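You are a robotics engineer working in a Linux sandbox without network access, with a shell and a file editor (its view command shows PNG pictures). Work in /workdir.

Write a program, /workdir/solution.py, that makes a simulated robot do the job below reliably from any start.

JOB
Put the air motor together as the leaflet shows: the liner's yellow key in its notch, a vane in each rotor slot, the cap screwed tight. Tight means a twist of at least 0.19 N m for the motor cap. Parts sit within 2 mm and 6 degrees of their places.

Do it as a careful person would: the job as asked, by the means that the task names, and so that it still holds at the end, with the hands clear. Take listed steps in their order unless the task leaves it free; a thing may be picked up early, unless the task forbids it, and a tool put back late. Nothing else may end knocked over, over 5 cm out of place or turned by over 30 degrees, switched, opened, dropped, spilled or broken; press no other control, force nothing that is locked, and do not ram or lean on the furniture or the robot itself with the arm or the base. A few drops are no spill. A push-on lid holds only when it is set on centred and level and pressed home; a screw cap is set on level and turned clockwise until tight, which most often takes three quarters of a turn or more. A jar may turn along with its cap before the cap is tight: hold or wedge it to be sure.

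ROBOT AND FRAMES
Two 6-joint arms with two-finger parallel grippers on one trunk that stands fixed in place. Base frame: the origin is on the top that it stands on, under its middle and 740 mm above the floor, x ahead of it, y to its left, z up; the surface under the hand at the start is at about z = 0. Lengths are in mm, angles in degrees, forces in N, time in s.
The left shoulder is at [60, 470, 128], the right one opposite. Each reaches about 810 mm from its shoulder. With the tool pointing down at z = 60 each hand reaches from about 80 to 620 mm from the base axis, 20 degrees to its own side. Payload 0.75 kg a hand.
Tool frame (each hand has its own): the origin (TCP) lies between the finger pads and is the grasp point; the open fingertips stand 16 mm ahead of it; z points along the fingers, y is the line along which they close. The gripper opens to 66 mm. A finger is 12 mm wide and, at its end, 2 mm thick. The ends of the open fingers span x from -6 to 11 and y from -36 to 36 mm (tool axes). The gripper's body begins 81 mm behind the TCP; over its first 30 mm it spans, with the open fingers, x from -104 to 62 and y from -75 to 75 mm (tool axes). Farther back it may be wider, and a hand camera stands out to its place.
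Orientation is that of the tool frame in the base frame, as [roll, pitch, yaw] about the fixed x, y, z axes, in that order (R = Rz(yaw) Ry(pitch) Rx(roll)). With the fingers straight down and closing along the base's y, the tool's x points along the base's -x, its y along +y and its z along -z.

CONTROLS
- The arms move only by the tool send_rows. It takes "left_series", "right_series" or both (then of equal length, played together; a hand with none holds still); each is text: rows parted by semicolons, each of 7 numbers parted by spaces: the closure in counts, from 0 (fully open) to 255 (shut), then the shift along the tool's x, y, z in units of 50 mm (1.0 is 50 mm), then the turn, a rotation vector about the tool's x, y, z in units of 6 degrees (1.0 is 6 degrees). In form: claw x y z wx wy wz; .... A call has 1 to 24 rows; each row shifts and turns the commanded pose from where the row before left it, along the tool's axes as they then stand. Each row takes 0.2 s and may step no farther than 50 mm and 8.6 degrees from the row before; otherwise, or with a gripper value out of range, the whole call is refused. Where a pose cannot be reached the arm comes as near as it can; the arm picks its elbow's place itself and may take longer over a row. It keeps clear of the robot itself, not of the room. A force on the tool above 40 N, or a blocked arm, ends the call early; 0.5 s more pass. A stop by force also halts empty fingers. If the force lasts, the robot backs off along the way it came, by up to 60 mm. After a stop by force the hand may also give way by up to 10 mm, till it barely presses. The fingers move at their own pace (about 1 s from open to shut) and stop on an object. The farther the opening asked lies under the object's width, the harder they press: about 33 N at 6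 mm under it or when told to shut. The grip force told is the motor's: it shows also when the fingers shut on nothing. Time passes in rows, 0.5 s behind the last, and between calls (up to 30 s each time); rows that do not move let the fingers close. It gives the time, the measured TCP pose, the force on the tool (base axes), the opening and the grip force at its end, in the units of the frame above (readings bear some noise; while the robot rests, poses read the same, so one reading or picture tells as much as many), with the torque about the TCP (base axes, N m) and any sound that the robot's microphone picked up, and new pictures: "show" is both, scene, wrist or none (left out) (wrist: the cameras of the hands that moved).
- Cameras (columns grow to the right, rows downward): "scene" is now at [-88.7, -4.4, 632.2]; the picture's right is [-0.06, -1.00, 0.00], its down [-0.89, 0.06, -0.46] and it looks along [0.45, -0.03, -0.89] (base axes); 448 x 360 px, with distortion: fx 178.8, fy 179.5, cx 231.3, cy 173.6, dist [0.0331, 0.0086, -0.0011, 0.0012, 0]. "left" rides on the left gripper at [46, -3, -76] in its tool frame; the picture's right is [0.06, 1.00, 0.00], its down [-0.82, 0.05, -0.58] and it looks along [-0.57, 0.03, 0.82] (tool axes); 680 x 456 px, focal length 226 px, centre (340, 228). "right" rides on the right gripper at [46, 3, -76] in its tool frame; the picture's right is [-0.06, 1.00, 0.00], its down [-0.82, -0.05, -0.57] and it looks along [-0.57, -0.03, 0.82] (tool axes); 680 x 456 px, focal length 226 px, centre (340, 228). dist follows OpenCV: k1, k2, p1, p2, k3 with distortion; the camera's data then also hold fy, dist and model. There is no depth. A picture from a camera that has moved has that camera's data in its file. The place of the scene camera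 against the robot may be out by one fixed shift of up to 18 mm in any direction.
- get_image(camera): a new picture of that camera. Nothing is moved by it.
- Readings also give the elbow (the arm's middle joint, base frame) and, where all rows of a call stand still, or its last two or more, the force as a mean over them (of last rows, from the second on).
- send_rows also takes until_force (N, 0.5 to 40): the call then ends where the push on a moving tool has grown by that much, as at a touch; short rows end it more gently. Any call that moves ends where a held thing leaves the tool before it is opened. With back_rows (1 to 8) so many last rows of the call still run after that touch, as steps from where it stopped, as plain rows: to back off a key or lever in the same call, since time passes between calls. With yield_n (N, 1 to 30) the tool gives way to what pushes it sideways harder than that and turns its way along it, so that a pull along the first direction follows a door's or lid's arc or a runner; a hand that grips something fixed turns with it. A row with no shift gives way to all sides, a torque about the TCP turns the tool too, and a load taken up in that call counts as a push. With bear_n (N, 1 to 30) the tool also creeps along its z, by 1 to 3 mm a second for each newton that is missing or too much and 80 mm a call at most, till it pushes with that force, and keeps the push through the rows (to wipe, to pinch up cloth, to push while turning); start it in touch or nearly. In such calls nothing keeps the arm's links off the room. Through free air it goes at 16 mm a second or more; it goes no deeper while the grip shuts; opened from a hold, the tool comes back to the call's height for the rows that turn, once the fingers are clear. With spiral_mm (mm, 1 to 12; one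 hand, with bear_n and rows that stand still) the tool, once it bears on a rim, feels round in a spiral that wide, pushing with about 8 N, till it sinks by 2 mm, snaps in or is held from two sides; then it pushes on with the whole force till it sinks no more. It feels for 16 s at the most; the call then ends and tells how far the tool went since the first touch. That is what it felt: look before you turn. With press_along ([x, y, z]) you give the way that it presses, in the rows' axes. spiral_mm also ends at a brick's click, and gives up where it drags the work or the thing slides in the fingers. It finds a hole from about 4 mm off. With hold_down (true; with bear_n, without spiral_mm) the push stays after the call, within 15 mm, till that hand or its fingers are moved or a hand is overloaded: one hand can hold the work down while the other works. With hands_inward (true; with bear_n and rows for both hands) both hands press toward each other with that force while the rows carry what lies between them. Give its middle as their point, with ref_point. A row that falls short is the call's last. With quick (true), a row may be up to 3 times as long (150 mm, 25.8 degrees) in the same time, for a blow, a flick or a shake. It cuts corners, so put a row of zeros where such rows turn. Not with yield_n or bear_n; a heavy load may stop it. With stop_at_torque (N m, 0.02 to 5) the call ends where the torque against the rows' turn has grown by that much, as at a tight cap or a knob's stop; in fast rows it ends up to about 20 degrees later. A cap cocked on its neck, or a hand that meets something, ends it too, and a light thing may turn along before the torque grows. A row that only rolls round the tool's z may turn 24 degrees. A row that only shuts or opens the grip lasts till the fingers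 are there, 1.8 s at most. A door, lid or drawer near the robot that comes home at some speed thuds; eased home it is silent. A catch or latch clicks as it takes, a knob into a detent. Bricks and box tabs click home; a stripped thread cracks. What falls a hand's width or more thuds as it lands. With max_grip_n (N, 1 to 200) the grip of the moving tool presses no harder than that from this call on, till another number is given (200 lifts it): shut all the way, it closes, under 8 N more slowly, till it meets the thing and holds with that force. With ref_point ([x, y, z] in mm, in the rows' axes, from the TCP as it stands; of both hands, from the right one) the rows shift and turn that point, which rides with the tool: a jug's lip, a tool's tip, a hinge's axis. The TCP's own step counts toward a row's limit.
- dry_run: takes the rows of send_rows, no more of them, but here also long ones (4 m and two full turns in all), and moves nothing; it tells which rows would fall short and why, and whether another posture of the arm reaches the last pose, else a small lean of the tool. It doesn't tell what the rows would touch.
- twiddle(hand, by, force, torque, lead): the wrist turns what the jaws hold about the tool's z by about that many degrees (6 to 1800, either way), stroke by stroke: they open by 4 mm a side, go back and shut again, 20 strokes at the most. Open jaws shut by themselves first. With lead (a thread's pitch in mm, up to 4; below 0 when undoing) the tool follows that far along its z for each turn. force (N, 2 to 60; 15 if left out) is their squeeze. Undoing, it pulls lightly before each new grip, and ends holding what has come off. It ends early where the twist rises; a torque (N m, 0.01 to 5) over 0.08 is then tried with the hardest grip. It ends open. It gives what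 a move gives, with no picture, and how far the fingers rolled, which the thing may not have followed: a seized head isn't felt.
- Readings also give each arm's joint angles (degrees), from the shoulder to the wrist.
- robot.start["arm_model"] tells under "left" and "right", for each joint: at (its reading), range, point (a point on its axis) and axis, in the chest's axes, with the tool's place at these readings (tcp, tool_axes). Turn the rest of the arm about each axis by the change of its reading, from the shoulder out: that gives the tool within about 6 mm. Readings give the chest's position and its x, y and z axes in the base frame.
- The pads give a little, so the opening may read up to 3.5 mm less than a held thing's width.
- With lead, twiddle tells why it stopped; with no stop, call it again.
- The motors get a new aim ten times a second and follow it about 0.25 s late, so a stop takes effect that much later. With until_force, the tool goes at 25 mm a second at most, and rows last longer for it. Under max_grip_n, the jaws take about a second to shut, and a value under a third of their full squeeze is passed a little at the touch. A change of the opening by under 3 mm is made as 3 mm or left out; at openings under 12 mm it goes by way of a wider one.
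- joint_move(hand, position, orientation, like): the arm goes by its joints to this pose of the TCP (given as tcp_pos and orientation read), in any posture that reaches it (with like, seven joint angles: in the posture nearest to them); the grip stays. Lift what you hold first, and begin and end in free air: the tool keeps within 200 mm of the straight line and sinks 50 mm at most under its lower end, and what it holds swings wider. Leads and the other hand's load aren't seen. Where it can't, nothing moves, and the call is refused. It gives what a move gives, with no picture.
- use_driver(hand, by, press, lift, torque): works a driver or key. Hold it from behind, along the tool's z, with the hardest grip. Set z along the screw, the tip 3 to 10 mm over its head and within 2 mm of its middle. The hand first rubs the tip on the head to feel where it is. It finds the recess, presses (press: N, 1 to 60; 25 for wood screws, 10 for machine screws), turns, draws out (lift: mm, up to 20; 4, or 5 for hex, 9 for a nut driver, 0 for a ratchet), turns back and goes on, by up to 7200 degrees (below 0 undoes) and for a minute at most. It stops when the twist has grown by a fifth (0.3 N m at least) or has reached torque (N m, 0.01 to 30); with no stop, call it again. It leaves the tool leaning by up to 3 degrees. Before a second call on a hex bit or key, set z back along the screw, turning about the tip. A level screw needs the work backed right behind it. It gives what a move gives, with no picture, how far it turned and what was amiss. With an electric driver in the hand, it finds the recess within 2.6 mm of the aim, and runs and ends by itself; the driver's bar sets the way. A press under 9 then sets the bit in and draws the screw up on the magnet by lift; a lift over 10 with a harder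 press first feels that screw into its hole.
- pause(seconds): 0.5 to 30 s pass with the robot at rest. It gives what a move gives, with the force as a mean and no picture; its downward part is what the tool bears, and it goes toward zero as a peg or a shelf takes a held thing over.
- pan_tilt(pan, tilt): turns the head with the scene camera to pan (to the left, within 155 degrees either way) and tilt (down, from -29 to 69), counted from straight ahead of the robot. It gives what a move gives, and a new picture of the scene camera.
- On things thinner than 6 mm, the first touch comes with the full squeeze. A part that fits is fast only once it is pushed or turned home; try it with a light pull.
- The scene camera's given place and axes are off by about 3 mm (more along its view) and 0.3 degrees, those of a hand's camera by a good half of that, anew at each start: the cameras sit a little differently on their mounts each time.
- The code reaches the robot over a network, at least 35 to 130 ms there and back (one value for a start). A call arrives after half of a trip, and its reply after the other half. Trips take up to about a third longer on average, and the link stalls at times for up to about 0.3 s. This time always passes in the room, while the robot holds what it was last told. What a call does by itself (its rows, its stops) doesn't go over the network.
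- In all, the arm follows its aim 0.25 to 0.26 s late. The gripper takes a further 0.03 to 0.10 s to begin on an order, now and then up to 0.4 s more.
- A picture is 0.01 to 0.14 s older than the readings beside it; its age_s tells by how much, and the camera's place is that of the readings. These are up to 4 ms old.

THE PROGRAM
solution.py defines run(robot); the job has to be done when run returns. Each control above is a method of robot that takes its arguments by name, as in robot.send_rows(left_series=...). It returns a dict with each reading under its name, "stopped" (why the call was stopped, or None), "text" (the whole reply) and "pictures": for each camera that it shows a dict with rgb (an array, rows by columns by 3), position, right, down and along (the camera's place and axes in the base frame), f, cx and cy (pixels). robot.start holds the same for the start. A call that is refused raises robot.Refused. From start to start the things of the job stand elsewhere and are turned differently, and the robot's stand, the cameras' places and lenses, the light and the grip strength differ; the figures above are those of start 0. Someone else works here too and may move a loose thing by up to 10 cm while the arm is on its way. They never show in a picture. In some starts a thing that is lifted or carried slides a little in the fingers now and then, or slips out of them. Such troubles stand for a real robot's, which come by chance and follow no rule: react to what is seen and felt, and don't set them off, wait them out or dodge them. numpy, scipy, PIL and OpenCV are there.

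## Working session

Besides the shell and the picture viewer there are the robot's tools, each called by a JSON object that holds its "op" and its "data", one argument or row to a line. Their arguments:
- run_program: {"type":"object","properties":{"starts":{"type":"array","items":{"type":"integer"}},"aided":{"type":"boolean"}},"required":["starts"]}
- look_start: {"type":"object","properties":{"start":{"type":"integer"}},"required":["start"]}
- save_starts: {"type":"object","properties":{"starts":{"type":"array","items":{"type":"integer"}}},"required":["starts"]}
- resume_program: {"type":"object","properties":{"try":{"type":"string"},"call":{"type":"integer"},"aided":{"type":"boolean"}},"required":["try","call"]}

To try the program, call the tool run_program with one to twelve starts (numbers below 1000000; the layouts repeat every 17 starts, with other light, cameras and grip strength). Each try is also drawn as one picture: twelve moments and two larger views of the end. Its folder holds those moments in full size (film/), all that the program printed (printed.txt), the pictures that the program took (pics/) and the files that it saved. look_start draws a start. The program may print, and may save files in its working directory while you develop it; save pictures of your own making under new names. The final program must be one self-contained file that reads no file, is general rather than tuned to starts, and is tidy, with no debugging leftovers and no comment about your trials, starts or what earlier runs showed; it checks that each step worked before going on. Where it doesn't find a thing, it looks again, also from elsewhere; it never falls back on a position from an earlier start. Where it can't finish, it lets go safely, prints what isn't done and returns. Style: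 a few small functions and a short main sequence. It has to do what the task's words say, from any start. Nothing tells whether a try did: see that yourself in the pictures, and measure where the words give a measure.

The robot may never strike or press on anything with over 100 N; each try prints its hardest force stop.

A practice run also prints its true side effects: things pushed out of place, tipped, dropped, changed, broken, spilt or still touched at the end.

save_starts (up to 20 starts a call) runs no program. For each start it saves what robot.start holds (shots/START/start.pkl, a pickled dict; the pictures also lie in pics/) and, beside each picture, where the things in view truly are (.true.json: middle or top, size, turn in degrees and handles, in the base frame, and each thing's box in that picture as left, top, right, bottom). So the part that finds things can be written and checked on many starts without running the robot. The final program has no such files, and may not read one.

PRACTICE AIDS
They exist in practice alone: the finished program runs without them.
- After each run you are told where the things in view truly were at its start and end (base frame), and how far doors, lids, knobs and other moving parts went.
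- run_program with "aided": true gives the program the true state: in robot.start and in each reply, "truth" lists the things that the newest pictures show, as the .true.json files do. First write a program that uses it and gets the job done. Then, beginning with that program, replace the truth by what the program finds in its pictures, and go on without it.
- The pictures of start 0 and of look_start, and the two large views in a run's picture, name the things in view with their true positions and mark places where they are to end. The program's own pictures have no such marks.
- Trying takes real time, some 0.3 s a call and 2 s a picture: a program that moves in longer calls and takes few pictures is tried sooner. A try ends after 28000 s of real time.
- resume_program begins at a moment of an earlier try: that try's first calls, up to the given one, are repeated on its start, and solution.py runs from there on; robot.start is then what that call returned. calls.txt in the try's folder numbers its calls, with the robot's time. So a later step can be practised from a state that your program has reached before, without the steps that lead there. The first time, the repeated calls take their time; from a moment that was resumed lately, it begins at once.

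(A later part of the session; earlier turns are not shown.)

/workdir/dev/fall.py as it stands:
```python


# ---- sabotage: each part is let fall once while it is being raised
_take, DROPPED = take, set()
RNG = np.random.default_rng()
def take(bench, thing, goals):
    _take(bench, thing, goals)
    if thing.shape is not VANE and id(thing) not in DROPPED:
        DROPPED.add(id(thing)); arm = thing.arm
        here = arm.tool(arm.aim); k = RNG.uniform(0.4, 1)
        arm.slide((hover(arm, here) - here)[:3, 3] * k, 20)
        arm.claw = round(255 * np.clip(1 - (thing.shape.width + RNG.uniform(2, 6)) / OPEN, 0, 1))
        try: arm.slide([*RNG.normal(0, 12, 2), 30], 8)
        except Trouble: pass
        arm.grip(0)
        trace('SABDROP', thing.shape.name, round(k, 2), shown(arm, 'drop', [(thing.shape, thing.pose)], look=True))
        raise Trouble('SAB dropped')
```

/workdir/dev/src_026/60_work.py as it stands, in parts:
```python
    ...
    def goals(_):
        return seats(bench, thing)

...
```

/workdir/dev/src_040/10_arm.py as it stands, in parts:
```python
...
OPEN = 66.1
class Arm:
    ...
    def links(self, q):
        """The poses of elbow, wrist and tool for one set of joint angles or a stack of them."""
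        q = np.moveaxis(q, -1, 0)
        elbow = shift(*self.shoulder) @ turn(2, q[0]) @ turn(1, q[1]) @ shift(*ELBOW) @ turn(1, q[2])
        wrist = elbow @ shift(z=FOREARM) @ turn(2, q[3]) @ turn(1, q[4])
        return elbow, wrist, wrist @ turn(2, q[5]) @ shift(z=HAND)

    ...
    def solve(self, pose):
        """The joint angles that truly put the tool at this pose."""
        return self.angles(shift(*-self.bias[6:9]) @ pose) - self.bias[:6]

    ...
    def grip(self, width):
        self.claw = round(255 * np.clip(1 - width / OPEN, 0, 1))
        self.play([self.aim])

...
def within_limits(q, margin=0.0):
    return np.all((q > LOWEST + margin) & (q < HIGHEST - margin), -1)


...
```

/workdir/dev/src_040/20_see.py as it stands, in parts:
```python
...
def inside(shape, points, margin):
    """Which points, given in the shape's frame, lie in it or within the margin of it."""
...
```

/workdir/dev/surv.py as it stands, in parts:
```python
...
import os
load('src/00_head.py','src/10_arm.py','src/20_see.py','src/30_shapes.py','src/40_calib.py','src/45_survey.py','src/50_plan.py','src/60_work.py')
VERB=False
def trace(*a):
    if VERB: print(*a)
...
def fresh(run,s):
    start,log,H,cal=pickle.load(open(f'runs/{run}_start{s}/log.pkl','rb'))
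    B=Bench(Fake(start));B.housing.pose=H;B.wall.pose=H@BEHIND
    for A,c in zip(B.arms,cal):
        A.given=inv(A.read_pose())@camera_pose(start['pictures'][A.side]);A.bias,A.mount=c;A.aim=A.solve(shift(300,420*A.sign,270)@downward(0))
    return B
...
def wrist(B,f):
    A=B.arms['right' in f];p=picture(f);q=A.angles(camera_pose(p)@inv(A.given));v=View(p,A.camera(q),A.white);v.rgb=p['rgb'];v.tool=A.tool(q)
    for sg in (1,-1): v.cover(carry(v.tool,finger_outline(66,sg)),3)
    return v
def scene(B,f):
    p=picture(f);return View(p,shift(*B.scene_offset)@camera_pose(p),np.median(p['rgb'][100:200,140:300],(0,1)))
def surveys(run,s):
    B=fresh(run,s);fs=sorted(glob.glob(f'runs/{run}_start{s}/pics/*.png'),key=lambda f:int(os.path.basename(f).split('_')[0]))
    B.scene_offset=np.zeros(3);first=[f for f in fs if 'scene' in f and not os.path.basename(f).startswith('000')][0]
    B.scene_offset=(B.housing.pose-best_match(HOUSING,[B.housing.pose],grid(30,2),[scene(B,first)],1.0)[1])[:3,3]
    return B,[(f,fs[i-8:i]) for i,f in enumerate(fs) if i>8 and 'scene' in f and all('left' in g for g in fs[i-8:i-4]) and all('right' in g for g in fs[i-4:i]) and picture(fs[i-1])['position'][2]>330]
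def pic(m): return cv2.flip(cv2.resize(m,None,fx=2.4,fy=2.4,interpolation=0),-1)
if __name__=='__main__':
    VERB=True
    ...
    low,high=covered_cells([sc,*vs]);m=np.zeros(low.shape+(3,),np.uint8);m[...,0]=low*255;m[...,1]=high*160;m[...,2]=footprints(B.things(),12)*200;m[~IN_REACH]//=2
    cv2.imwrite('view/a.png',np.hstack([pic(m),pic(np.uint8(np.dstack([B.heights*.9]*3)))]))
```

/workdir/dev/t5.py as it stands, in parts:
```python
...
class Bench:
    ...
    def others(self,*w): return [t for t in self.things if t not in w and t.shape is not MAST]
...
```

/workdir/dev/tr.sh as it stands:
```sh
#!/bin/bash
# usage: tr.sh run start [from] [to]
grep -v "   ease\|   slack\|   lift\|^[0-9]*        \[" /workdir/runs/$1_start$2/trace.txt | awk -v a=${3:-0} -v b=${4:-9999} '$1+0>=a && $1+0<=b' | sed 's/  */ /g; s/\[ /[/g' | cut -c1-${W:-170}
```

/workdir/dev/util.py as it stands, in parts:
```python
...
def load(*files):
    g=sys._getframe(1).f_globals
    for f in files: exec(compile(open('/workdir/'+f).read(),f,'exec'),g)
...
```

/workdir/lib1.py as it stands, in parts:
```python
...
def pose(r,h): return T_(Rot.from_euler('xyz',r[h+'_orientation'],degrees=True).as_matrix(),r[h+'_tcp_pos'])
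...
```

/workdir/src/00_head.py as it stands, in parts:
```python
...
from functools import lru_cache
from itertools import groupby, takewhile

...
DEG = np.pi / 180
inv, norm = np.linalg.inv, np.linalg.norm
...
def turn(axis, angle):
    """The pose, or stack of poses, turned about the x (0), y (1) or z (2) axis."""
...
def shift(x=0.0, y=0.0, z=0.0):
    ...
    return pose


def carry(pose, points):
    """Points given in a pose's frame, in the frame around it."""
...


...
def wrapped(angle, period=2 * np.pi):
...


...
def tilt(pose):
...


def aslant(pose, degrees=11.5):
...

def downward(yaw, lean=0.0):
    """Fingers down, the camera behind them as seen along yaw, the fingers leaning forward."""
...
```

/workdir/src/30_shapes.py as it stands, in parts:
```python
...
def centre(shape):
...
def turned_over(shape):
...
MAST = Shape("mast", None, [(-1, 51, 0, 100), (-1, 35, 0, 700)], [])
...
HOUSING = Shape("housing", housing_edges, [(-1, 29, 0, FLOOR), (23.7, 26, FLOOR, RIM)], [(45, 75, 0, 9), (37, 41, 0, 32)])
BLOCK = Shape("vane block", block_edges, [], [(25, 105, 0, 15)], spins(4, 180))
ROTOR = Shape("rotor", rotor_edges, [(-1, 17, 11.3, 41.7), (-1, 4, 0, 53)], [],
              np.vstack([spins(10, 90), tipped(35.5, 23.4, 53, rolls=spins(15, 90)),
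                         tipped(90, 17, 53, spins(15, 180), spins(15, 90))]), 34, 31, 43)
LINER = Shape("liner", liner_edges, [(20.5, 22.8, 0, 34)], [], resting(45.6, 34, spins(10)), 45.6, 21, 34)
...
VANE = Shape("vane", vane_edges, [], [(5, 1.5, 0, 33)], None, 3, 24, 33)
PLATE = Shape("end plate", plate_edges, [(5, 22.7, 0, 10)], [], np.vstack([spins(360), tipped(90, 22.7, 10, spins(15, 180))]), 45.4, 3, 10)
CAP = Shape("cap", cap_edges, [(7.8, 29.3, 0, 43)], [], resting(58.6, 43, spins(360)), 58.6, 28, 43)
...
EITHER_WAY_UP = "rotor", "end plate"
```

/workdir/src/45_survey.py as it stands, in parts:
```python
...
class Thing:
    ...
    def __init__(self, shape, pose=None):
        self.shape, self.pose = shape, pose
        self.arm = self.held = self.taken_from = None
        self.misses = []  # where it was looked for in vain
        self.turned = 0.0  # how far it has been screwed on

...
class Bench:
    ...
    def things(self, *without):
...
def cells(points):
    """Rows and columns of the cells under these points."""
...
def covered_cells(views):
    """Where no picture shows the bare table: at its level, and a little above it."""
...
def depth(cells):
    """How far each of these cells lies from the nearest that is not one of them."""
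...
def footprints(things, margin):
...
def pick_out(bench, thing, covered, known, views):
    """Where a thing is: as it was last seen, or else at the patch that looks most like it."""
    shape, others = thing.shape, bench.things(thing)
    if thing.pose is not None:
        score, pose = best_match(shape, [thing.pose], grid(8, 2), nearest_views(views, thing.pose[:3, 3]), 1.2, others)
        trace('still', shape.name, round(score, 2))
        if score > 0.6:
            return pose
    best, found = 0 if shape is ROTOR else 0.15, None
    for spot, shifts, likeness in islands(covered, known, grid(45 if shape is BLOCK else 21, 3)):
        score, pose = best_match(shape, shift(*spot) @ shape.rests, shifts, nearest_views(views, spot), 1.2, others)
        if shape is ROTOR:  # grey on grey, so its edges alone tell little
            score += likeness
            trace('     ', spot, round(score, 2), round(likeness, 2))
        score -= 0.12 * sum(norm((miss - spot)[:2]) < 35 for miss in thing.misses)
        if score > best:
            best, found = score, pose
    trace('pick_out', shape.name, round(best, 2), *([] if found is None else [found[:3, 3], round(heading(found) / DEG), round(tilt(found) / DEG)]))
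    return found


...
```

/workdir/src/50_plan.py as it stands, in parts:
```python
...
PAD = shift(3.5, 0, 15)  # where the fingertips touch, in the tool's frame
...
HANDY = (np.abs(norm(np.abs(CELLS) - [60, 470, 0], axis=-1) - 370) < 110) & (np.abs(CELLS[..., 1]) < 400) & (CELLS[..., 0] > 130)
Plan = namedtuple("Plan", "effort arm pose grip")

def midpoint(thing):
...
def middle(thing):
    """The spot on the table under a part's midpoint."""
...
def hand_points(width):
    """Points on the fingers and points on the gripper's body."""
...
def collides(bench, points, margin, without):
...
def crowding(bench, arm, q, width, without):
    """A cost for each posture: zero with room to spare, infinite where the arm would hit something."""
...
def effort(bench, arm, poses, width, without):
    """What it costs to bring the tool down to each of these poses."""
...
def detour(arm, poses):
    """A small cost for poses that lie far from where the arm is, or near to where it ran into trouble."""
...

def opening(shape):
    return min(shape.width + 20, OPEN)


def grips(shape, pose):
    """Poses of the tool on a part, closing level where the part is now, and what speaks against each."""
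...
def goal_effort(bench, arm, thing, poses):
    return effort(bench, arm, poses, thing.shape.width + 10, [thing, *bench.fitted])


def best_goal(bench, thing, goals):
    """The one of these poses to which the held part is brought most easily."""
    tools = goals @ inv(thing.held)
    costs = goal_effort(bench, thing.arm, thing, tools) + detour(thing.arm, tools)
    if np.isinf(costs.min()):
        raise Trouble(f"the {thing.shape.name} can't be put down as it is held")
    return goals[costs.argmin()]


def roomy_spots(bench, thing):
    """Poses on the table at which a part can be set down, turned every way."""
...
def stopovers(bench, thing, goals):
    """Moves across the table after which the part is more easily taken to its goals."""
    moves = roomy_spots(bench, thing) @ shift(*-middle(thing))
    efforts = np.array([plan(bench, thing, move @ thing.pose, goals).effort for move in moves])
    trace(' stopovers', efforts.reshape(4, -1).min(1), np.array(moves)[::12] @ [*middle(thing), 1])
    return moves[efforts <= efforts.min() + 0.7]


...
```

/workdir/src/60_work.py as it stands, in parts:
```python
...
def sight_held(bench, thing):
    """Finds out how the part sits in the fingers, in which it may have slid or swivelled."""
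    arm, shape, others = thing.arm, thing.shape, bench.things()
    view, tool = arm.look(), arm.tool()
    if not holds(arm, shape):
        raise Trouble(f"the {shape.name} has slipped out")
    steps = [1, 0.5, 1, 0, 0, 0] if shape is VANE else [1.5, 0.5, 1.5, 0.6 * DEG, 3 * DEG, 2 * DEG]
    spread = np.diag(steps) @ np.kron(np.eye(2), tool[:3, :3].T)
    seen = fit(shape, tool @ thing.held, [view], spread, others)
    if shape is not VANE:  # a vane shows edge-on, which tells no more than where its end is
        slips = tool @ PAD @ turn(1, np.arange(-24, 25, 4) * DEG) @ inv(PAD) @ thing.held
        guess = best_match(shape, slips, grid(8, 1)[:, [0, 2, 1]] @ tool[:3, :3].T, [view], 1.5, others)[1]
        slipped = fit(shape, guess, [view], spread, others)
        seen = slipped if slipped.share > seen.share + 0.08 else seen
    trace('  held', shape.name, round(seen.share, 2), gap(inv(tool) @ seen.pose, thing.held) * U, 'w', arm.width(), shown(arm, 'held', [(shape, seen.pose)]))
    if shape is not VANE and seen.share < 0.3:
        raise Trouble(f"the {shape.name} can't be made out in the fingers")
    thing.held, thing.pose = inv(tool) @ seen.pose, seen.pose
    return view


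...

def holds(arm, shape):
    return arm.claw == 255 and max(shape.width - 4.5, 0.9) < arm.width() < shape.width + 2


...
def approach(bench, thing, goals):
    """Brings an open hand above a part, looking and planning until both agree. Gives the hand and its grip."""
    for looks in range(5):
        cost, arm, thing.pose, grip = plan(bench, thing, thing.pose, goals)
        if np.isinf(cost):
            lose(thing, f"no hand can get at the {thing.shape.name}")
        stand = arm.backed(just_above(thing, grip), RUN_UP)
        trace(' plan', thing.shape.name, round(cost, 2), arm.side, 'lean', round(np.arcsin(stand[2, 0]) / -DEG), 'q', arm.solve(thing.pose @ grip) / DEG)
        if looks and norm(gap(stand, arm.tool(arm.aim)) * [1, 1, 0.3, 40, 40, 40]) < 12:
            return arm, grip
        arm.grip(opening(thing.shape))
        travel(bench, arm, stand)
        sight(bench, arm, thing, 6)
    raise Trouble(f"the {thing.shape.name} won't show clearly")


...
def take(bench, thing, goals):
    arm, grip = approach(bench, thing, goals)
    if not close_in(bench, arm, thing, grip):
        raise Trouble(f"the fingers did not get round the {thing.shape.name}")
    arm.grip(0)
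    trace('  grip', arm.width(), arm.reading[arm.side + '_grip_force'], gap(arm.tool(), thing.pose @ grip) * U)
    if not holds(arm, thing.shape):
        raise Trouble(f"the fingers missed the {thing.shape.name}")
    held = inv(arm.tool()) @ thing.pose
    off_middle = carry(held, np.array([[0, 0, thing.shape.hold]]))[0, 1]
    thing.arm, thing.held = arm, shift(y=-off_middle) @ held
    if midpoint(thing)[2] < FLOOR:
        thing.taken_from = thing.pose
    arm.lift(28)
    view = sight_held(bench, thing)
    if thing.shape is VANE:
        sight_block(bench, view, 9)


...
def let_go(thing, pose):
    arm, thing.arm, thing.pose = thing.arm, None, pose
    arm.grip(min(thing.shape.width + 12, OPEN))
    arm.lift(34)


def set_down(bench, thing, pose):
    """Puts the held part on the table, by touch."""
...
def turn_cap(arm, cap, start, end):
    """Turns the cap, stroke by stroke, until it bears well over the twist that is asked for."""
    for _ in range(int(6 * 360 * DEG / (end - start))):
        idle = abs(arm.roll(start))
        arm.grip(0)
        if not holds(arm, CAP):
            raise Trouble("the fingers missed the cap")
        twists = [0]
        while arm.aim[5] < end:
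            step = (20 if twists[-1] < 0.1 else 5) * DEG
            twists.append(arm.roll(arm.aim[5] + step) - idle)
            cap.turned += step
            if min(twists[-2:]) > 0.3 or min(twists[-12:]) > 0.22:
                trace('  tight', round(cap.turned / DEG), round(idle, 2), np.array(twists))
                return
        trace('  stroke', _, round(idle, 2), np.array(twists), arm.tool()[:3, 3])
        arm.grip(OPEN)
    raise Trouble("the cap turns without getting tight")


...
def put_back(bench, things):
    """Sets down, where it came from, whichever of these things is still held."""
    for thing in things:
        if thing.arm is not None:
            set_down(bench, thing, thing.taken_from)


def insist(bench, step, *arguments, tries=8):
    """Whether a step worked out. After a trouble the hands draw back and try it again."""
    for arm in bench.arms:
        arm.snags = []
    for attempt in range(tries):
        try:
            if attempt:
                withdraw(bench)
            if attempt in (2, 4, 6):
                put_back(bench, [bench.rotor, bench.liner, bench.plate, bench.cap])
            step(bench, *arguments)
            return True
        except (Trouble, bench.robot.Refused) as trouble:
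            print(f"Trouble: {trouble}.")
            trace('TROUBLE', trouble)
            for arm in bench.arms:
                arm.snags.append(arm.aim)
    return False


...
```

{"op": "run_program", "data": {
  "starts": [208,219,220,221,222,223,224,226],
  "aided": true
}}

```text
start 208: the program ran to its end; ended at 1423 s after 1174 calls; force stops 0; side effects: none; picture: runs/041_start208/film.png
truly, at the start (base frame, mm): slotted rotor middle [244.0, -9.0, 27.0], turned -23.0 degrees; rotor vane middle [283.0, 151.0, 21.0], turned -28.0 degrees; rotor vane middle [266.0, 119.0, 21.0], turned -28.0 degrees; rotor vane middle [249.0, 88.0, 21.0], turned -28.0 degrees; rotor vane middle [232.0, 56.0, 21.0], turned -28.0 degrees; cylinder liner middle [305.0, -244.0, 17.0], turned -145.0 degrees; brass end plate middle [372.0, -40.0, 5.0], turned 87.0 degrees; motor cap middle [85.0, -75.0, 22.0], turned 102.0 degrees; vane block middle [273.0, 133.0, 8.0], turned -118.0 degrees; leaflet middle [538.0, 8.0, 133.0], turned -84.0 degrees; notebook middle [525.0, 380.0, 7.0], turned -84.0 degrees
truly, at the end (base frame, mm): slotted rotor middle [195.0, -100.0, 79.0], turned -24.0 degrees; cylinder liner middle [193.0, -100.0, 79.0], turned -90.0 degrees; brass end plate middle [195.0, -99.0, 101.0], turned 70.0 degrees; motor cap middle [195.0, -100.0, 89.0], turned 120.0 degrees; notebook middle [525.0, 380.0, 7.0], turned -84.0 degrees; vane block middle [279.0, 135.0, 8.0], turned -118.0 degrees; torch middle [565.0, -570.0, 22.0], turned -105.0 degrees
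Trouble: SAB dropped.
Trouble: SAB dropped.
Trouble: SAB dropped.
Trouble: SAB dropped.
The air motor is together and its cap is tight.

start 219: the program ran to its end; ended at 1388 s after 1189 calls; force stops 0; side effects: none; picture: runs/041_start219/film.png
truly, at the start (base frame, mm): slotted rotor middle [316.0, 52.0, 27.0], turned 176.0 degrees; cylinder liner middle [220.0, -241.0, 17.0], turned -12.0 degrees; brass end plate middle [307.0, -207.0, 5.0], turned -165.0 degrees; motor cap middle [229.0, -517.0, 22.0], turned 76.0 degrees; leaflet middle [504.0, -205.0, 133.0], turned -77.0 degrees; vane block middle [129.0, 160.0, 8.0], turned -116.0 degrees
truly, at the end (base frame, mm): slotted rotor middle [245.0, -100.0, 79.0], turned -22.0 degrees; cylinder liner middle [243.0, -100.0, 79.0], turned -90.0 degrees; brass end plate middle [245.0, -100.0, 101.0], turned -118.0 degrees; motor cap middle [245.0, -100.0, 89.0], turned 157.0 degrees; leaflet middle [504.0, -205.0, 133.0], turned -77.0 degrees; notebook middle [575.0, 380.0, 7.0], turned -84.0 degrees; vane block middle [129.0, 159.0, 8.0], turned -115.0 degrees; torch middle [615.0, -570.0, 22.0], turned -105.0 degrees
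Trouble: the rotor is not where it was.
Trouble: SAB dropped.
Trouble: SAB dropped.
Trouble: the right arm was stopped in row 7 (right hand): the held thing left the tool; the commanded pose is now the measured one.
Trouble: SAB dropped.
Trouble: SAB dropped.
The air motor is together and its cap is tight.

start 220: the program ran to its end; ended at 529 s after 439 calls; force stops 0; side effects: none; picture: runs/041_start220/film.png
truly, at the start (base frame, mm): slotted rotor middle [385.0, -35.0, 17.0], turned -88.0 degrees; rotor vane middle [336.0, 177.0, 21.0], turned -24.0 degrees; rotor vane middle [321.0, 144.0, 21.0], turned -24.0 degrees; rotor vane middle [307.0, 111.0, 21.0], turned -24.0 degrees; rotor vane middle [292.0, 78.0, 21.0], turned -24.0 degrees; cylinder liner middle [282.0, -226.0, 17.0], turned -107.0 degrees; brass end plate middle [169.0, -65.0, 5.0], turned -60.0 degrees; motor cap middle [298.0, -348.0, 22.0], turned 172.0 degrees; vane block middle [328.0, 159.0, 8.0], turned -114.0 degrees; leaflet middle [559.0, -132.0, 133.0], turned -106.0 degrees
truly, at the end (base frame, mm): slotted rotor middle [303.0, 29.0, 17.0], turned -173.0 degrees; rotor vane middle [293.0, 80.0, 21.0], turned -24.0 degrees; cylinder liner middle [282.0, -226.0, 17.0], turned -107.0 degrees; brass end plate middle [169.0, -65.0, 5.0], turned -60.0 degrees; motor cap middle [298.0, -348.0, 22.0], turned 172.0 degrees; vane block middle [328.0, 161.0, 8.0], turned -114.0 degrees; notebook middle [625.0, 380.0, 7.0], turned -84.0 degrees; leaflet middle [559.0, -132.0, 133.0], turned -106.0 degrees
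Trouble: SAB dropped.
Trouble: the rotor can't be put down as it is held.
Trouble: the rotor can't be put down as it is held.
Trouble: the rotor can't be put down as it is held.
Trouble: the rotor can't be put down as it is held.
Trouble: the rotor can't be put down as it is held.
Trouble: the rotor can't be put down as it is held.
Trouble: the rotor can't be put down as it is held.
Not done: fit the rotor, fit the liner, fit the vane, fit the vane, fit the vane, fit the vane, fit the end plate, fit the cap, screw the cap tight, draw the hands back.

start 221: the program ran to its end; ended at 1410 s after 1217 calls; force stops 0; side effects: none; picture: runs/041_start221/film.png
truly, at the start (base frame, mm): slotted rotor middle [211.0, 37.0, 27.0], turned -149.0 degrees; rotor vane middle [266.0, 253.0, 21.0], turned -17.0 degrees; rotor vane middle [256.0, 219.0, 21.0], turned -17.0 degrees; rotor vane middle [246.0, 184.0, 21.0], turned -17.0 degrees; rotor vane middle [235.0, 150.0, 21.0], turned -17.0 degrees; cylinder liner middle [414.0, -102.0, 17.0], turned 23.0 degrees; brass end plate middle [405.0, -232.0, 5.0], turned 168.0 degrees; motor cap middle [252.0, -175.0, 22.0], turned 152.0 degrees; vane block middle [261.0, 234.0, 8.0], turned -107.0 degrees; leaflet middle [602.0, -15.0, 133.0], turned -88.0 degrees
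truly, at the end (base frame, mm): motor cap middle [345.0, -50.0, 89.0], turned 78.0 degrees; vane block middle [262.0, 232.0, 8.0], turned -106.0 degrees; notebook middle [675.0, 430.0, 7.0], turned -84.0 degrees
Trouble: the rotor is not where it was.
Trouble: SAB dropped.
Trouble: SAB dropped.
Trouble: SAB dropped.
Trouble: SAB dropped.
The air motor is together and its cap is tight.

start 222: the program ran to its end; ended at 1448 s after 1172 calls; force stops 0; side effects: none; picture: runs/041_start222/film.png
truly, at the start (base frame, mm): slotted rotor middle [151.0, 203.0, 27.0], turned -105.0 degrees; rotor vane middle [255.0, 269.0, 21.0], turned 11.0 degrees; rotor vane middle [261.0, 234.0, 21.0], turned 11.0 degrees; rotor vane middle [268.0, 199.0, 21.0], turned 11.0 degrees; rotor vane middle [275.0, 163.0, 21.0], turned 11.0 degrees; cylinder liner middle [277.0, -75.0, 17.0], turned 13.0 degrees; brass end plate middle [327.0, -176.0, 5.0], turned 75.0 degrees; motor cap middle [426.0, -55.0, 22.0], turned 71.0 degrees; vane block middle [258.0, 250.0, 8.0], turned -79.0 degrees; leaflet middle [654.0, 153.0, 133.0], turned -90.0 degrees
truly, at the end (base frame, mm): motor cap middle [345.0, 50.0, 89.0], turned 91.0 degrees; vane block middle [258.0, 254.0, 8.0], turned -79.0 degrees
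Trouble: the rotor is not where it was.
Trouble: SAB dropped.
Trouble: the rotor won't show clearly.
Trouble: the rotor won't show clearly.
Trouble: SAB dropped.
Trouble: SAB dropped.
Trouble: SAB dropped.
The air motor is together and its cap is tight.

start 223: the program ran to its end; ended at 1559 s after 1328 calls; force stops 0; side effects: none; picture: runs/041_start223/film.png
truly, at the start (base frame, mm): slotted rotor middle [443.0, -28.0, 27.0], turned -49.0 degrees; rotor vane middle [391.0, 138.0, 21.0], turned 29.0 degrees; rotor vane middle [409.0, 107.0, 21.0], turned 29.0 degrees; rotor vane middle [426.0, 75.0, 21.0], turned 29.0 degrees; rotor vane middle [444.0, 44.0, 21.0], turned 29.0 degrees; cylinder liner middle [172.0, -275.0, 17.0], turned 147.0 degrees; brass end plate middle [372.0, -284.0, 5.0], turned -154.0 degrees; motor cap middle [271.0, -120.0, 22.0], turned -136.0 degrees; vane block middle [401.0, 121.0, 8.0], turned -61.0 degrees; leaflet middle [635.0, -113.0, 133.0], turned -89.0 degrees
truly, at the end (base frame, mm): brass end plate middle [295.0, 0.0, 101.0], turned -127.0 degrees; motor cap middle [295.0, 0.0, 89.0], turned 84.0 degrees; vane block middle [402.0, 121.0, 8.0], turned -61.0 degrees; notebook middle [625.0, 480.0, 7.0], turned -84.0 degrees; torch middle [665.0, -470.0, 22.0], turned -105.0 degrees
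Trouble: SAB dropped.
Trouble: the liner is not where it was.
Trouble: SAB dropped.
Trouble: SAB dropped.
Trouble: SAB dropped.
Trouble: the right arm was stopped in row 5 (right hand): the held thing left the tool; the commanded pose is now the measured one.
Trouble: the cap has slipped out.
Trouble: the cap is not where it was.
The air motor is together and its cap is tight.

start 224: the program ran to its end; ended at 735 s after 503 calls; force stops 0; side effects: none; picture: runs/041_start224/film.png
truly, at the start (base frame, mm): slotted rotor middle [165.0, 287.0, 27.0], turned -98.0 degrees; rotor vane middle [274.0, 266.0, 21.0], turned -4.0 degrees; rotor vane middle [271.0, 230.0, 21.0], turned -4.0 degrees; rotor vane middle [268.0, 194.0, 21.0], turned -4.0 degrees; rotor vane middle [265.0, 158.0, 21.0], turned -4.0 degrees; cylinder liner middle [423.0, 28.0, 17.0], turned 101.0 degrees; brass end plate middle [424.0, -190.0, 5.0], turned 179.0 degrees; motor cap middle [132.0, -346.0, 22.0], turned 150.0 degrees; vane block middle [272.0, 246.0, 8.0], turned -94.0 degrees; torch middle [665.0, -470.0, 22.0], turned -105.0 degrees; notebook middle [625.0, 480.0, 7.0], turned -84.0 degrees; leaflet middle [635.0, 95.0, 133.0], turned -86.0 degrees
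truly, at the end (base frame, mm): slotted rotor middle [295.0, 0.0, 79.0], turned -102.0 degrees; rotor vane middle [274.0, 266.0, 21.0], turned -4.0 degrees; rotor vane middle [268.0, 194.0, 21.0], turned -4.0 degrees; rotor vane middle [265.0, 158.0, 21.0], turned -4.0 degrees; cylinder liner middle [406.0, 20.0, 24.0], turned 87.0 degrees; brass end plate middle [424.0, -190.0, 5.0], turned 179.0 degrees; motor cap middle [132.0, -346.0, 22.0], turned 150.0 degrees; vane block middle [272.0, 246.0, 8.0], turned -94.0 degrees; notebook middle [625.0, 480.0, 7.0], turned -84.0 degrees; torch middle [665.0, -470.0, 22.0], turned -105.0 degrees
Trouble: SAB dropped.
Trouble: SAB dropped.
Trouble: no hand can get at the liner.
Trouble: no hand can get at the liner.
Trouble: the liner is not where it was.
Trouble: no hand can get at the liner.
Trouble: the liner is not where it was.
Trouble: the liner is not where it was.
Trouble: the liner is not where it was.
Not done: fit the liner, fit the vane, fit the vane, fit the vane, fit the vane, fit the end plate, fit the cap, screw the cap tight, draw the hands back.

start 226: the program ran to its end; ended at 1162 s after 984 calls; force stops 0; side effects: none; picture: runs/041_start226/film.png
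truly, at the start (base frame, mm): slotted rotor middle [279.0, 244.0, 27.0], turned -103.0 degrees; cylinder liner middle [196.0, -361.0, 17.0], turned -84.0 degrees; brass end plate middle [179.0, -71.0, 5.0], turned -18.0 degrees; motor cap middle [30.0, 103.0, 22.0], turned 80.0 degrees; torch middle [565.0, -420.0, 22.0], turned -105.0 degrees; notebook middle [525.0, 530.0, 7.0], turned -84.0 degrees; vane block middle [189.0, 235.0, 8.0], turned -76.0 degrees; masking tape middle [565.0, -820.0, 13.0], turned -90.0 degrees
truly, at the end (base frame, mm): slotted rotor middle [195.0, 50.0, 79.0], turned -120.0 degrees; brass end plate middle [195.0, 50.0, 101.0], turned -19.0 degrees; motor cap middle [195.0, 50.0, 89.0], turned 93.0 degrees; vane block middle [190.0, 235.0, 8.0], turned -76.0 degrees; torch middle [565.0, -420.0, 22.0], turned -105.0 degrees; notebook middle [525.0, 530.0, 7.0], turned -84.0 degrees
Trouble: SAB dropped.
Trouble: SAB dropped.
Trouble: the vane does not go in.
Trouble: SAB dropped.
Trouble: SAB dropped.
Trouble: the cap is not where it was.
The air motor is together and its cap is tight.
```

```bash
cd /workdir; W=170 dev/tr.sh 041 220 100 250 | grep -v "^[0-9]* \[" | grep -v "still\|around\|vanes" | head -40; echo; W=170 dev/tr.sh 041 224 290 503 | grep -v "^[0-9]* \[" | grep -v "still\|around\|vanes" | head -34
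```

```text
103 SABDROP rotor 0.85 T[296, 32, 17] y-173 t90
103 TROUBLE SAB dropped
124 pick_out rotor 0.32 [299. 8.5 17. ] 90 90
136 fits [0.81 0.8 0.73 0.27 0.77 0.77] [443, 435, 331, -319, 385, 385]
137 inspect rotor [0.81] 443 [1.64 1.49 -0.73 -0.28 7.09 8.61] tilt 90 T[296, 32, 17] y-173 t90
137 plan rotor 7.86 left lean 30 q [-57.84 20.02 108.89 -27.74 22.76 46.27]
142 sight rotor 0.75 [0.14 0.27 0.32 -0.07 0.08 -0.32] T[296, 32, 17] y-173 t90
142 plan rotor 7.57 left lean 30 q [-57.69 20. 108.87 -28.15 22.93 47.03]
149 sight rotor 0.83 [-0.69 0.17 0.17 -0.35 0.12 -0.11] T[296, 32, 17] y-173 t90
149 above [-1.5 -0.26 -0.24 -0.83 -0.19 -0.08]
158 grip 33.6 22.2 [0.66 0.47 -0.18 0.49 0.06 -0.23]
167 held rotor 0.8 [-0.71 -0.02 0.16 1. -0.43 -0.24] w 33.6 T[298, 31, 44] y-175 t90
168 TROUBLE the rotor can't be put down as it is held
205 in place [0.91 0.96 0.89 0.82]
217 fits [0.8 0.81 0.78 0.78 0.68 0.3 ] [426, 438, 403, 400, 263, -273]
218 inspect rotor [0.81] 438 [2.19 -0.08 -0.64 0.22 0.54 0.3 ] tilt 90 T[298, 32, 17] y-173 t90
218 plan rotor 7.87 left lean 30 q [-57.56 20.14 108.78 -28.2 22.85 47.04]
223 sight rotor 0.79 [0.5 0.39 0.5 0.21 -0.92 0.08] T[298, 32, 17] y-173 t90
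223 plan rotor 7.56 left lean 30 q [-57.51 20.07 108.73 -27.95 22.98 46.76]
230 sight rotor 0.86 [-0.71 0.25 0.26 -0.29 -0.08 -0.24] T[298, 32, 17] y-173 t90
230 above [-0.87 0.33 -0.74 -0.58 -0.47 0.24]
239 grip 33.6 21.8 [0.97 1.05 -1.53 0.7 0.3 -0.28]
246 held rotor 0.78 [-0.54 -0.15 0.44 0.95 -0.21 0.13] w 33.6 T[300, 31, 39] y-177 t89
247 TROUBLE the rotor can't be put down as it is held
248 TROUBLE the rotor can't be put down as it is held

298 fits [0.38 0.15 0.14 0.36 0.12 0.12 0.36 0.55 0.39] [-149, -384, -399, -177, -374, -392, -177, 50, -136]
298 fits [0.62 0.63 0.63 0.59 0.65 0.62 0.61 0.7 0.5 ] [120, 127, 126, 92, 151, 118, 107, 185, 5]
299 inspect liner [0.7] 185 [-18.08 0.2 26.71 36.59 92.48 29.03] tilt 98 T[406, 20, 24] y87 t98
299 stopovers [8.97 8.86 8.97 8.96] [[368. -396. 0. 1.]
299 TROUBLE no hand can get at the liner
325 pick_out liner 0.28 [686. -392. 34.] -30 180
339 fits [0.1 0.08 0.1 0.1 0.11 0.08 0.09 0.1 0.11] [-497, -397, -391, -393, -364, -405, -438, -435, -370]
339 fits [0.12 0.1 0.11 0.1 0.06 0.06 0.1 0.08 0.08] [-363, -407, -380, -373, -423, -414, -419, -415, -446]
340 inspect liner [0.11] -364 [-1.74 -8.36 -34.17 80.29 161.11 -0.11] tilt 0 T[406, 20, 24] y87 t98
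340 TROUBLE the liner is not where it was
370 pick_out liner 0.29 [408. 20. 0.] 90 0
382 fits [0.38 0.13 0.36 0.15 0.13 0.12 0.36 0.46 0.45] [-142, -400, -170, -381, -383, -367, -170, -41, -50]
382 fits [0.61 0.61 0.58 0.54 0.55 0.53 0.62 0.68 0.5 ] [113, 110, 87, 47, 55, 33, 119, 173, 1]
383 inspect liner [0.68] 173 [-18.03 3.23 26.57 73.8 75.01 62.15] tilt 98 T[406, 20, 24] y87 t98
383 stopovers [8.95 8.85 8.95 8.95] [[364. -396. 0. 1.]
383 TROUBLE no hand can get at the liner
411 pick_out liner 0.48 [599. -492. 0.] 110 0
423 fits [0.09 0.1 0.12 0.09 0.08 0.08 0.08 0.07 0.1 ] [-400, -402, -387, -402, -411, -411, -450, -466, -417]
423 fits [0.12 0.11 0.11 0.1 0.11 0.11 0.11 0.08 0.11] [-394, -360, -381, -407, -405, -408, -416, -508, -404]
424 inspect liner [0.12] -387 [20.4 -16.36 0.99 0. -0.04 -7.48] tilt 0 T[406, 20, 24] y87 t98
424 TROUBLE the liner is not where it was
449 pick_out liner 0.38 [619. -451. 0.] 160 0
461 fits [0.09 0.14 0.07 0.1 0.07 0.09 0.07 0.1 0.08] [-385, -398, -428, -395, -469, -398, -429, -363, -419]
461 fits [0.11 0.14 0.1 0.09 0.09 0.1 0.09 0.11 0.11] [-407, -372, -419, -411, -469, -406, -400, -405, -308]
462 inspect liner [0.1] -363 [38.39 -20.25 22.77 28.51 -87.34 -29.2 ] tilt 91 T[406, 20, 24] y87 t98
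462 TROUBLE the liner is not where it was
486 pick_out liner 0.4 [618. -499. 0.] 130 0
498 fits [0.09 0.1 0.06 0.09 0.09 0.08 0.08 0.08 0.08] [-438, -432, -471, -404, -404, -426, -426, -415, -426]
498 fits [0.11 0.14 0.11 0.09 0.08 0.08 0.09 0.1 0.1 ] [-364, -336, -373, -400, -412, -411, -407, -420, -394]
499 inspect liner [0.09] -404 [2.56 -10.06 -1.11 -0.01 0.01 0.59] tilt 0 T[406, 20, 24] y87 t98
499 TROUBLE the liner is not where it was
503 end 767 robot 550
```

```bash
cd /workdir && export OMP_NUM_THREADS=1; cat > dev/why.py <<'P'
"""why.py RUN START N: the bench as it was at the inspection of call N, and why grips fail"""
from surv import *
SH={s.name:s for s in (MAST,HOUSING,BLOCK,ROTOR,LINER,VANE,PLATE,CAP)}
def state(run,s,n):
    B,S=surveys(run,s);log=pickle.load(open(f'runs/{run}_start{s}/log.pkl','rb'))[1]
    e=[e for e in log if e[5]<=n and e[1]=='inspect'][-1];name,pose=e[3][0]
    vanes=list(B.vanes)
    for k,p in e[4]:
        t=vanes.pop(0) if k=='vane' else {t.shape.name:t for t in (B.mast,B.wall,B.housing,B.block,*B.parts)}[k];t.pose=p
    th=[t for t in B.parts if t.shape.name==name][0];th.pose=pose
    B.fitted=[t for t in B.parts[:B.parts.index(th)]]
    calls=[l.split() for l in open(f'runs/{run}_start{s}/trace.txt')];k=sum(1 for c in calls if len(c)>1 and c[1]=='vanes' and int(c[0])<=n)
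    f,ws=S[max(k-1,0)];low,high=covered_cells([scene(B,f),*[wrist(B,w) for w in ws]])
    unknown=depth(depth(low&~footprints(B.things(),20))<14)<14;B.heights=np.minimum(45+1.5*depth(unknown),280)*unknown
    return B,th
if __name__=='__main__':
    B,th=state(sys.argv[1],sys.argv[2],int(sys.argv[3]));print(th.shape.name,'\n',th.pose,'\nmid',midpoint(th))
    for A in B.arms:
        o,c=grips(th.shape,th.pose);P=th.pose@o;q,r=A.solve(P),A.solve(shift(z=60)@P)
        a=(P[:,2,2]<-0.5)&(np.abs(P[:,2,1])<0.15);b=a&within_limits(q,4*DEG)&within_limits(r);print(A.side,'attitude',a.sum(),'reach',b.sum(),end=' ')
        if b.any():
            e,w,t=A.links(q[b]+A.bias[:6]);f,bd=(carry(t,p) for p in hand_points(opening(th.shape)))
            limb=np.concatenate([np.linspace(u[:,:3,3],v[:,:3,3],5,axis=1) for u,v in((e,w),(w,t@shift(z=-130)))],1)
            print('free fingers',(~collides(B,f,1.5,[th])).sum(),'body',(~collides(B,bd,8,[th])).sum(),'limb',(~collides(B,limb,45,[th])).sum(),'all',np.isfinite(crowding(B,A,q[b],opening(th.shape),[th])).sum(),end=' ')
            print('fingers hit',{t.shape.name:int(inside(t.shape,carry(inv(t.pose),f),1.5).any(-1).sum()) for t in B.things(th,*B.vanes) if inside(t.shape,carry(inv(t.pose),f),1.5).any()},'clutter',(f[...,2]<B.heights[cells(f)]-1.5).any(-1).sum(),end='')
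        print()
    m=np.uint8(np.dstack([B.heights*.9]*3));m[...,2]|=np.uint8(footprints(B.things(),0)*200);m[...,1]|=np.uint8(footprints([th],0)*200);cv2.imwrite('view/a.png',pic(m))
P
python3 dev/why.py 041 224 299; grep -h "no hand" runs/038_start*/trace.txt /dev/null | head -0; for d in runs/038_start*; do n=$(grep -m1 "no hand" $d/trace.txt | cut -d' ' -f1); [ -n "$n" ] && { echo $d $n; python3 dev/why.py 038 ${d##*start} $n | tail -3; }; done
```

```text
liner 
 [[  0.14  -0.04   0.99 389.92]
 [ -0.03  -1.    -0.03  23.2 ]
 [  0.99  -0.02  -0.14  26.71]
 [  0.     0.     0.     1.  ]] 
mid [406.75  22.61  24.37]
left attitude 22 reach 0 
right attitude 22 reach 0 
runs/038_start190 128
mid [ 87.32 324.5   16.95]
left attitude 26 reach 24 free fingers 0 body 11 limb 24 all 0 fingers hit {} clutter 24
right attitude 26 reach 0 
runs/038_start191 135
mid [-119.47  112.56   17.13]
left attitude 24 reach 24 free fingers 24 body 0 limb 24 all 0 fingers hit {} clutter 0
right attitude 24 reach 0 
runs/038_start192 135
mid [184.45 153.21  16.47]
left attitude 26 reach 7 free fingers 0 body 7 limb 7 all 0 fingers hit {'vane block': 7} clutter 0
right attitude 26 reach 0 
```

```bash
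cd /workdir && python3 - <<'P'
def sub(f,a,b,n=1):
    s=open(f).read();assert s.count(a)==n,(f,a,s.count(a));open(f,'w').write(s.replace(a,b))
f='src/50_plan.py'
s=open(f).read();a=s.index('def opening(');b=s.index('def best_goal')
print(s[a:b].count('trace'))
s=s[:a]+'''def opening(width):
    return min(width + 20, OPEN)


def uphill(pose):
    """The angle round a tipped part's axis at which its side faces up."""
    return np.arctan2(pose[2, 1], pose[2, 0]) if aslant(pose) else 0


def side_grips(shape, pose):
    """Poses of the tool on a part's sides, what speaks against each, and the width that they hold."""
    upper_end = turned_over(shape) if tilt(pose) > 150 * DEG else np.eye(4)
    yaws = np.array([0, np.pi]) if shape is VANE else uphill(pose) + np.arange(0, 360, 15) * DEG
    yaws, leans = (values.ravel() for values in np.meshgrid(yaws, np.arange(-135, 136, 5) * DEG))
    deeper = 8 * np.abs(np.sin(leans)) * (shape is not VANE)
    hold = shape.hold + deeper * np.cos(leans) + 5 * np.abs(np.sin(leans)) * (shape is PLATE)
    hidden = np.minimum((wrapped(yaws) / (55 * DEG)) ** 4, 12) * (shape is LINER) + 2 * (leans < -7 * DEG) * (shape is VANE)
    return upper_end @ shift(z=hold) @ downward(yaws, leans) @ shift(z=deeper) @ inv(PAD), hidden, shape.width


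def end_grips(shape, pose):
    """The same for the ends of a lying part: on the rotor's shaft, or on the upper wall of the others."""
    lying = shift(*centre(shape)) @ turn(2, uphill(pose)) @ turn(1, 90 * DEG)
    yaws, leans = (values.ravel() * DEG for values in np.meshgrid([-90, 90], np.arange(-40, 41, 5)))
    deeper = 5 if shape is ROTOR else 10 - shape.width / 2
    return lying @ downward(yaws, leans) @ shift(z=deeper) @ inv(PAD), 15, 2 * centre(shape)[2]


def plan(bench, thing, start, goals):
    """The best hand and grip for taking a thing from a start to one of the poses that goals(start) gives."""
    best = Plan(np.inf, None, start, None, None)
    flipped = [start @ turned_over(thing.shape)] if thing.shape.name in EITHER_WAY_UP else []
    for grips, arm, pose in product((side_grips, end_grips), bench.arms, [start, *flipped]):
        options, cost, width = grips(thing.shape, pose)
        cost = cost + effort(bench, arm, pose @ options, opening(width), [thing]) + detour(arm, pose @ options)
        for k in np.argsort(cost):
            if cost[k] < best.effort:
                total = cost[k] + goal_effort(bench, arm, thing, goals(pose) @ options[k], width).min()
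                if total < best.effort:
                    best = Plan(total, arm, pose, options[k], width)
    return best


def goal_effort(bench, arm, thing, poses, width):
    return effort(bench, arm, poses, width + 10, [thing, *bench.fitted])


'''+s[b:];open(f,'w').write(s)
sub(f,'"effort arm pose grip"','"effort arm pose grip width"')
sub(f,'goal_effort(bench, thing.arm, thing, tools)','goal_effort(bench, thing.arm, thing, tools, thing.width)')
sub(f,'''    moves = roomy_spots(bench, thing) @ shift(*-middle(thing))
''','''    moves = roomy_spots(bench, thing) @ shift(*-middle(thing))
''')
sub('src/00_head.py','import groupby, takewhile','import groupby, product, takewhile')
f='src/45_survey.py'
sub(f,'self.arm = self.held = self.taken_from = None','self.arm = self.held = self.width = self.taken_from = None')
sub(f,'''        if shape is ROTOR:  # grey on grey, so its edges alone tell little
            score += likeness
            trace('     ', spot, round(score, 2), round(likeness, 2))
        score -= 0.12''','''        trace('     ' if shape is ROTOR else '  other', spot, round(score + likeness, 2), round(likeness, 2))
        score += likeness - 0.12''')
f='src/60_work.py'
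sub(f,'''def holds(arm, shape):
    return arm.claw == 255 and max(shape.width - 4.5, 0.9) < arm.width() < shape.width + 2''','''def holds(arm, width):
    return arm.claw == 255 and max(width - 4.5, 0.9) < arm.width() < width + 2''')
sub(f,'holds(arm, shape):','holds(arm, thing.width):')
sub(f,'holds(arm, thing.shape)','holds(arm, thing.width)',2)
sub(f,'holds(arm, CAP)','holds(arm, CAP.width)')
sub(f,'cost, arm, thing.pose, grip = plan(','cost, arm, thing.pose, grip, thing.width = plan(')
sub(f,'arm.grip(opening(thing.shape))','arm.grip(opening(thing.width))')
sub(f,'''    off_middle = carry(held, np.array([[0, 0, thing.shape.hold]]))[0, 1]
''','''    off_middle = carry(held, centre(thing.shape)[None])[0, 1]
''')
sub(f,'min(thing.shape.width + 12, OPEN)','min(thing.width + 12, OPEN)')
sub(f,'''    """Sets down, where it came from, whichever of these things is still held."""
    for thing in things:
        if thing.arm is not None:
            set_down(bench, thing, thing.taken_from)
''','''    """Sets down whichever of these things is still held: where it came from, or where there is more room."""
    for thing in things:
        if thing.arm is not None:
            thing.pose = thing.taken_from
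            moves = [] if thing.shape is VANE else roomy_spots(bench, thing) @ shift(*-middle(thing))
            set_down(bench, thing, best_goal(bench, thing, np.array([np.eye(4), *moves]) @ thing.pose))
''')
sub(f,'tries=8','tries=12')
sub(f,'if attempt in (2, 4, 6):','if attempt % 2 == 0:')
sub('dev/fall.py','thing.shape.width','thing.width')
P
grep -n "shape.width\|opening(" src/*.py | cut -c1-170; sed -i 's/o,c=grips(/o,c,_=side_grips(/;s/opening(th.shape)/opening(th.shape.width)/g' dev/why.py
cat >> dev/why.py <<'P'
    t0=time.time();mv=roomy_spots(B,th)@shift(*-middle(th));p=plan(B,th,th.pose,lambda q:mv@q);print('stopover',p.effort,p.arm and p.arm.side,p.width,time.time()-t0)
P
export OMP_NUM_THREADS=1; for a in "041 224 299" "038 192 135" "038 191 135" "038 190 128"; do python3 dev/why.py $a | tail -1; done;  W=150 dev/tr.sh 041 222 150 330 | grep -v "^[0-9]* \[" | grep -v "still\|around\|vanes" | head -30
```

```text
0
src/50_plan.py:68:def opening(width):
src/50_plan.py:85:    return upper_end @ shift(z=hold) @ downward(yaws, leans) @ shift(z=deeper) @ inv(PAD), hidden, shape.width
src/50_plan.py:92:    deeper = 5 if shape is ROTOR else 10 - shape.width / 2
src/50_plan.py:102:        cost = cost + effort(bench, arm, pose @ options, opening(width), [thing]) + detour(arm, pose @ options)
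src/60_work.py:156:    return shift(z=shape.width / 2 + 15 if aslant(thing.pose) else shape.top - shape.hold + 6) @ thing.pose @ grip
src/60_work.py:169:        arm.grip(opening(thing.width))
src/60_work.py:287:    rests = tipped(angle, (thing.shape.width if angle == 90 else length) / 2, length, roomy_spots(bench, thing), spins(15))
stopover 17.901821145012622 left 34.0 0.20099830627441406
stopover inf None None 0.11702966690063477
stopover 16.05793017990776 left 53.0 0.1356525421142578
stopover 18.737991529163676 left 53.0 0.15838384628295898
156 pick_out rotor 0.24 [143.25 184.05 17. ] -150 90
168 fits [0.67 0.46 0.66 0.65 0.38 0.29] [229, -55, 217, 208, -163, -293]
169 inspect rotor [0.67] 229 [10.09 4.08 0.23 18.27 -28.63 4.3 ] tilt 90 T[145, 210, 17] y-145 t90
169 plan rotor 8.64 left lean -35 q [-66.16 22.5 107.84 -9.94 82.76 -11.84]
174 sight rotor 0.7 [0.13 0.68 -0.14 1.57 0.76 0.11] T[145, 210, 17] y-145 t90
174 plan rotor 7.28 left lean 38 q [-87.88 -14.66 160.79 86.09 19.03 -119.61]
179 sight rotor 0.83 [-0.12 -1.29 2.45 -1.28 -0.69 -0.04] T[145, 210, 17] y-145 t90
179 plan rotor 8.67 left lean -35 q [-66.13 22.66 107.52 -10.01 83.2 -11.89]
184 sight rotor 0.65 [0.22 1.35 -0.39 1.51 0.86 0.03] T[145, 210, 17] y-145 t90
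184 plan rotor 7.23 left lean 38 q [-87.64 -14.94 160.6 84.25 18.78 -117.53]
189 sight rotor 0.84 [-0.31 -1.25 2.03 -1.37 -0.8 -0.05] T[145, 210, 17] y-145 t90
189 plan rotor 8.69 left lean -36 q [-66.13 22.73 107.46 -10.02 83.34 -11.87]
194 sight rotor 0.72 [0.36 1.18 -0.42 1.68 0.48 -0.08] T[145, 210, 17] y-145 t90
194 TROUBLE the rotor won't show clearly
204 in place [0.92 0.81 0.92 0.75]
216 fits [0.69 0.68 0.56 0.66 0.66 0.43] [264, 247, 83, 230, 228, -102]
217 inspect rotor [0.69] 264 [0.06 -0.59 -0.57 -1.25 -1.24 -0.06] tilt 91 T[145, 210, 17] y-145 t90
217 plan rotor 9.68 left lean -36 q [-66.09 22.74 107.62 -9.92 83.1 -11.73]
222 sight rotor 0.72 [-0.32 0.68 -0.05 1.27 1.22 0.22] T[145, 210, 17] y-145 t90
222 plan rotor 7.22 left lean 38 q [-87.69 -14.81 160.59 84.32 18.79 -117.71]
227 sight rotor 0.84 [-0.1 -1.68 2.38 -1.7 -0.55 -0.08] T[145, 210, 17] y-145 t90
227 plan rotor 9.69 left lean -36 q [-66.15 22.76 107.42 -10.02 83.29 -11.88]
232 sight rotor 0.68 [0.16 1.37 -0.44 1.57 0.92 0.18] T[145, 210, 17] y-145 t90
232 plan rotor 7.21 left lean 38 q [-87.65 -14.85 160.45 83.5 18.78 -116.91]
237 sight rotor 0.84 [-0.46 -1.4 2.35 -1.58 -0.97 -0.21] T[145, 210, 17] y-145 t90
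237 plan rotor 9.68 left lean -36 q [-66.18 22.69 107.47 -10.02 83.27 -11.89]
242 sight rotor 0.67 [0.27 1.31 -0.41 1.6 0.82 0.11] T[145, 210, 17] y-145 t90
242 TROUBLE the rotor won't show clearly
252 in place [0.92 0.8 0.92 0.76]
264 fits [0.71 0.69 0.59 0.69 0.64 0.45] [287, 269, 130, 270, 189, -62]
```

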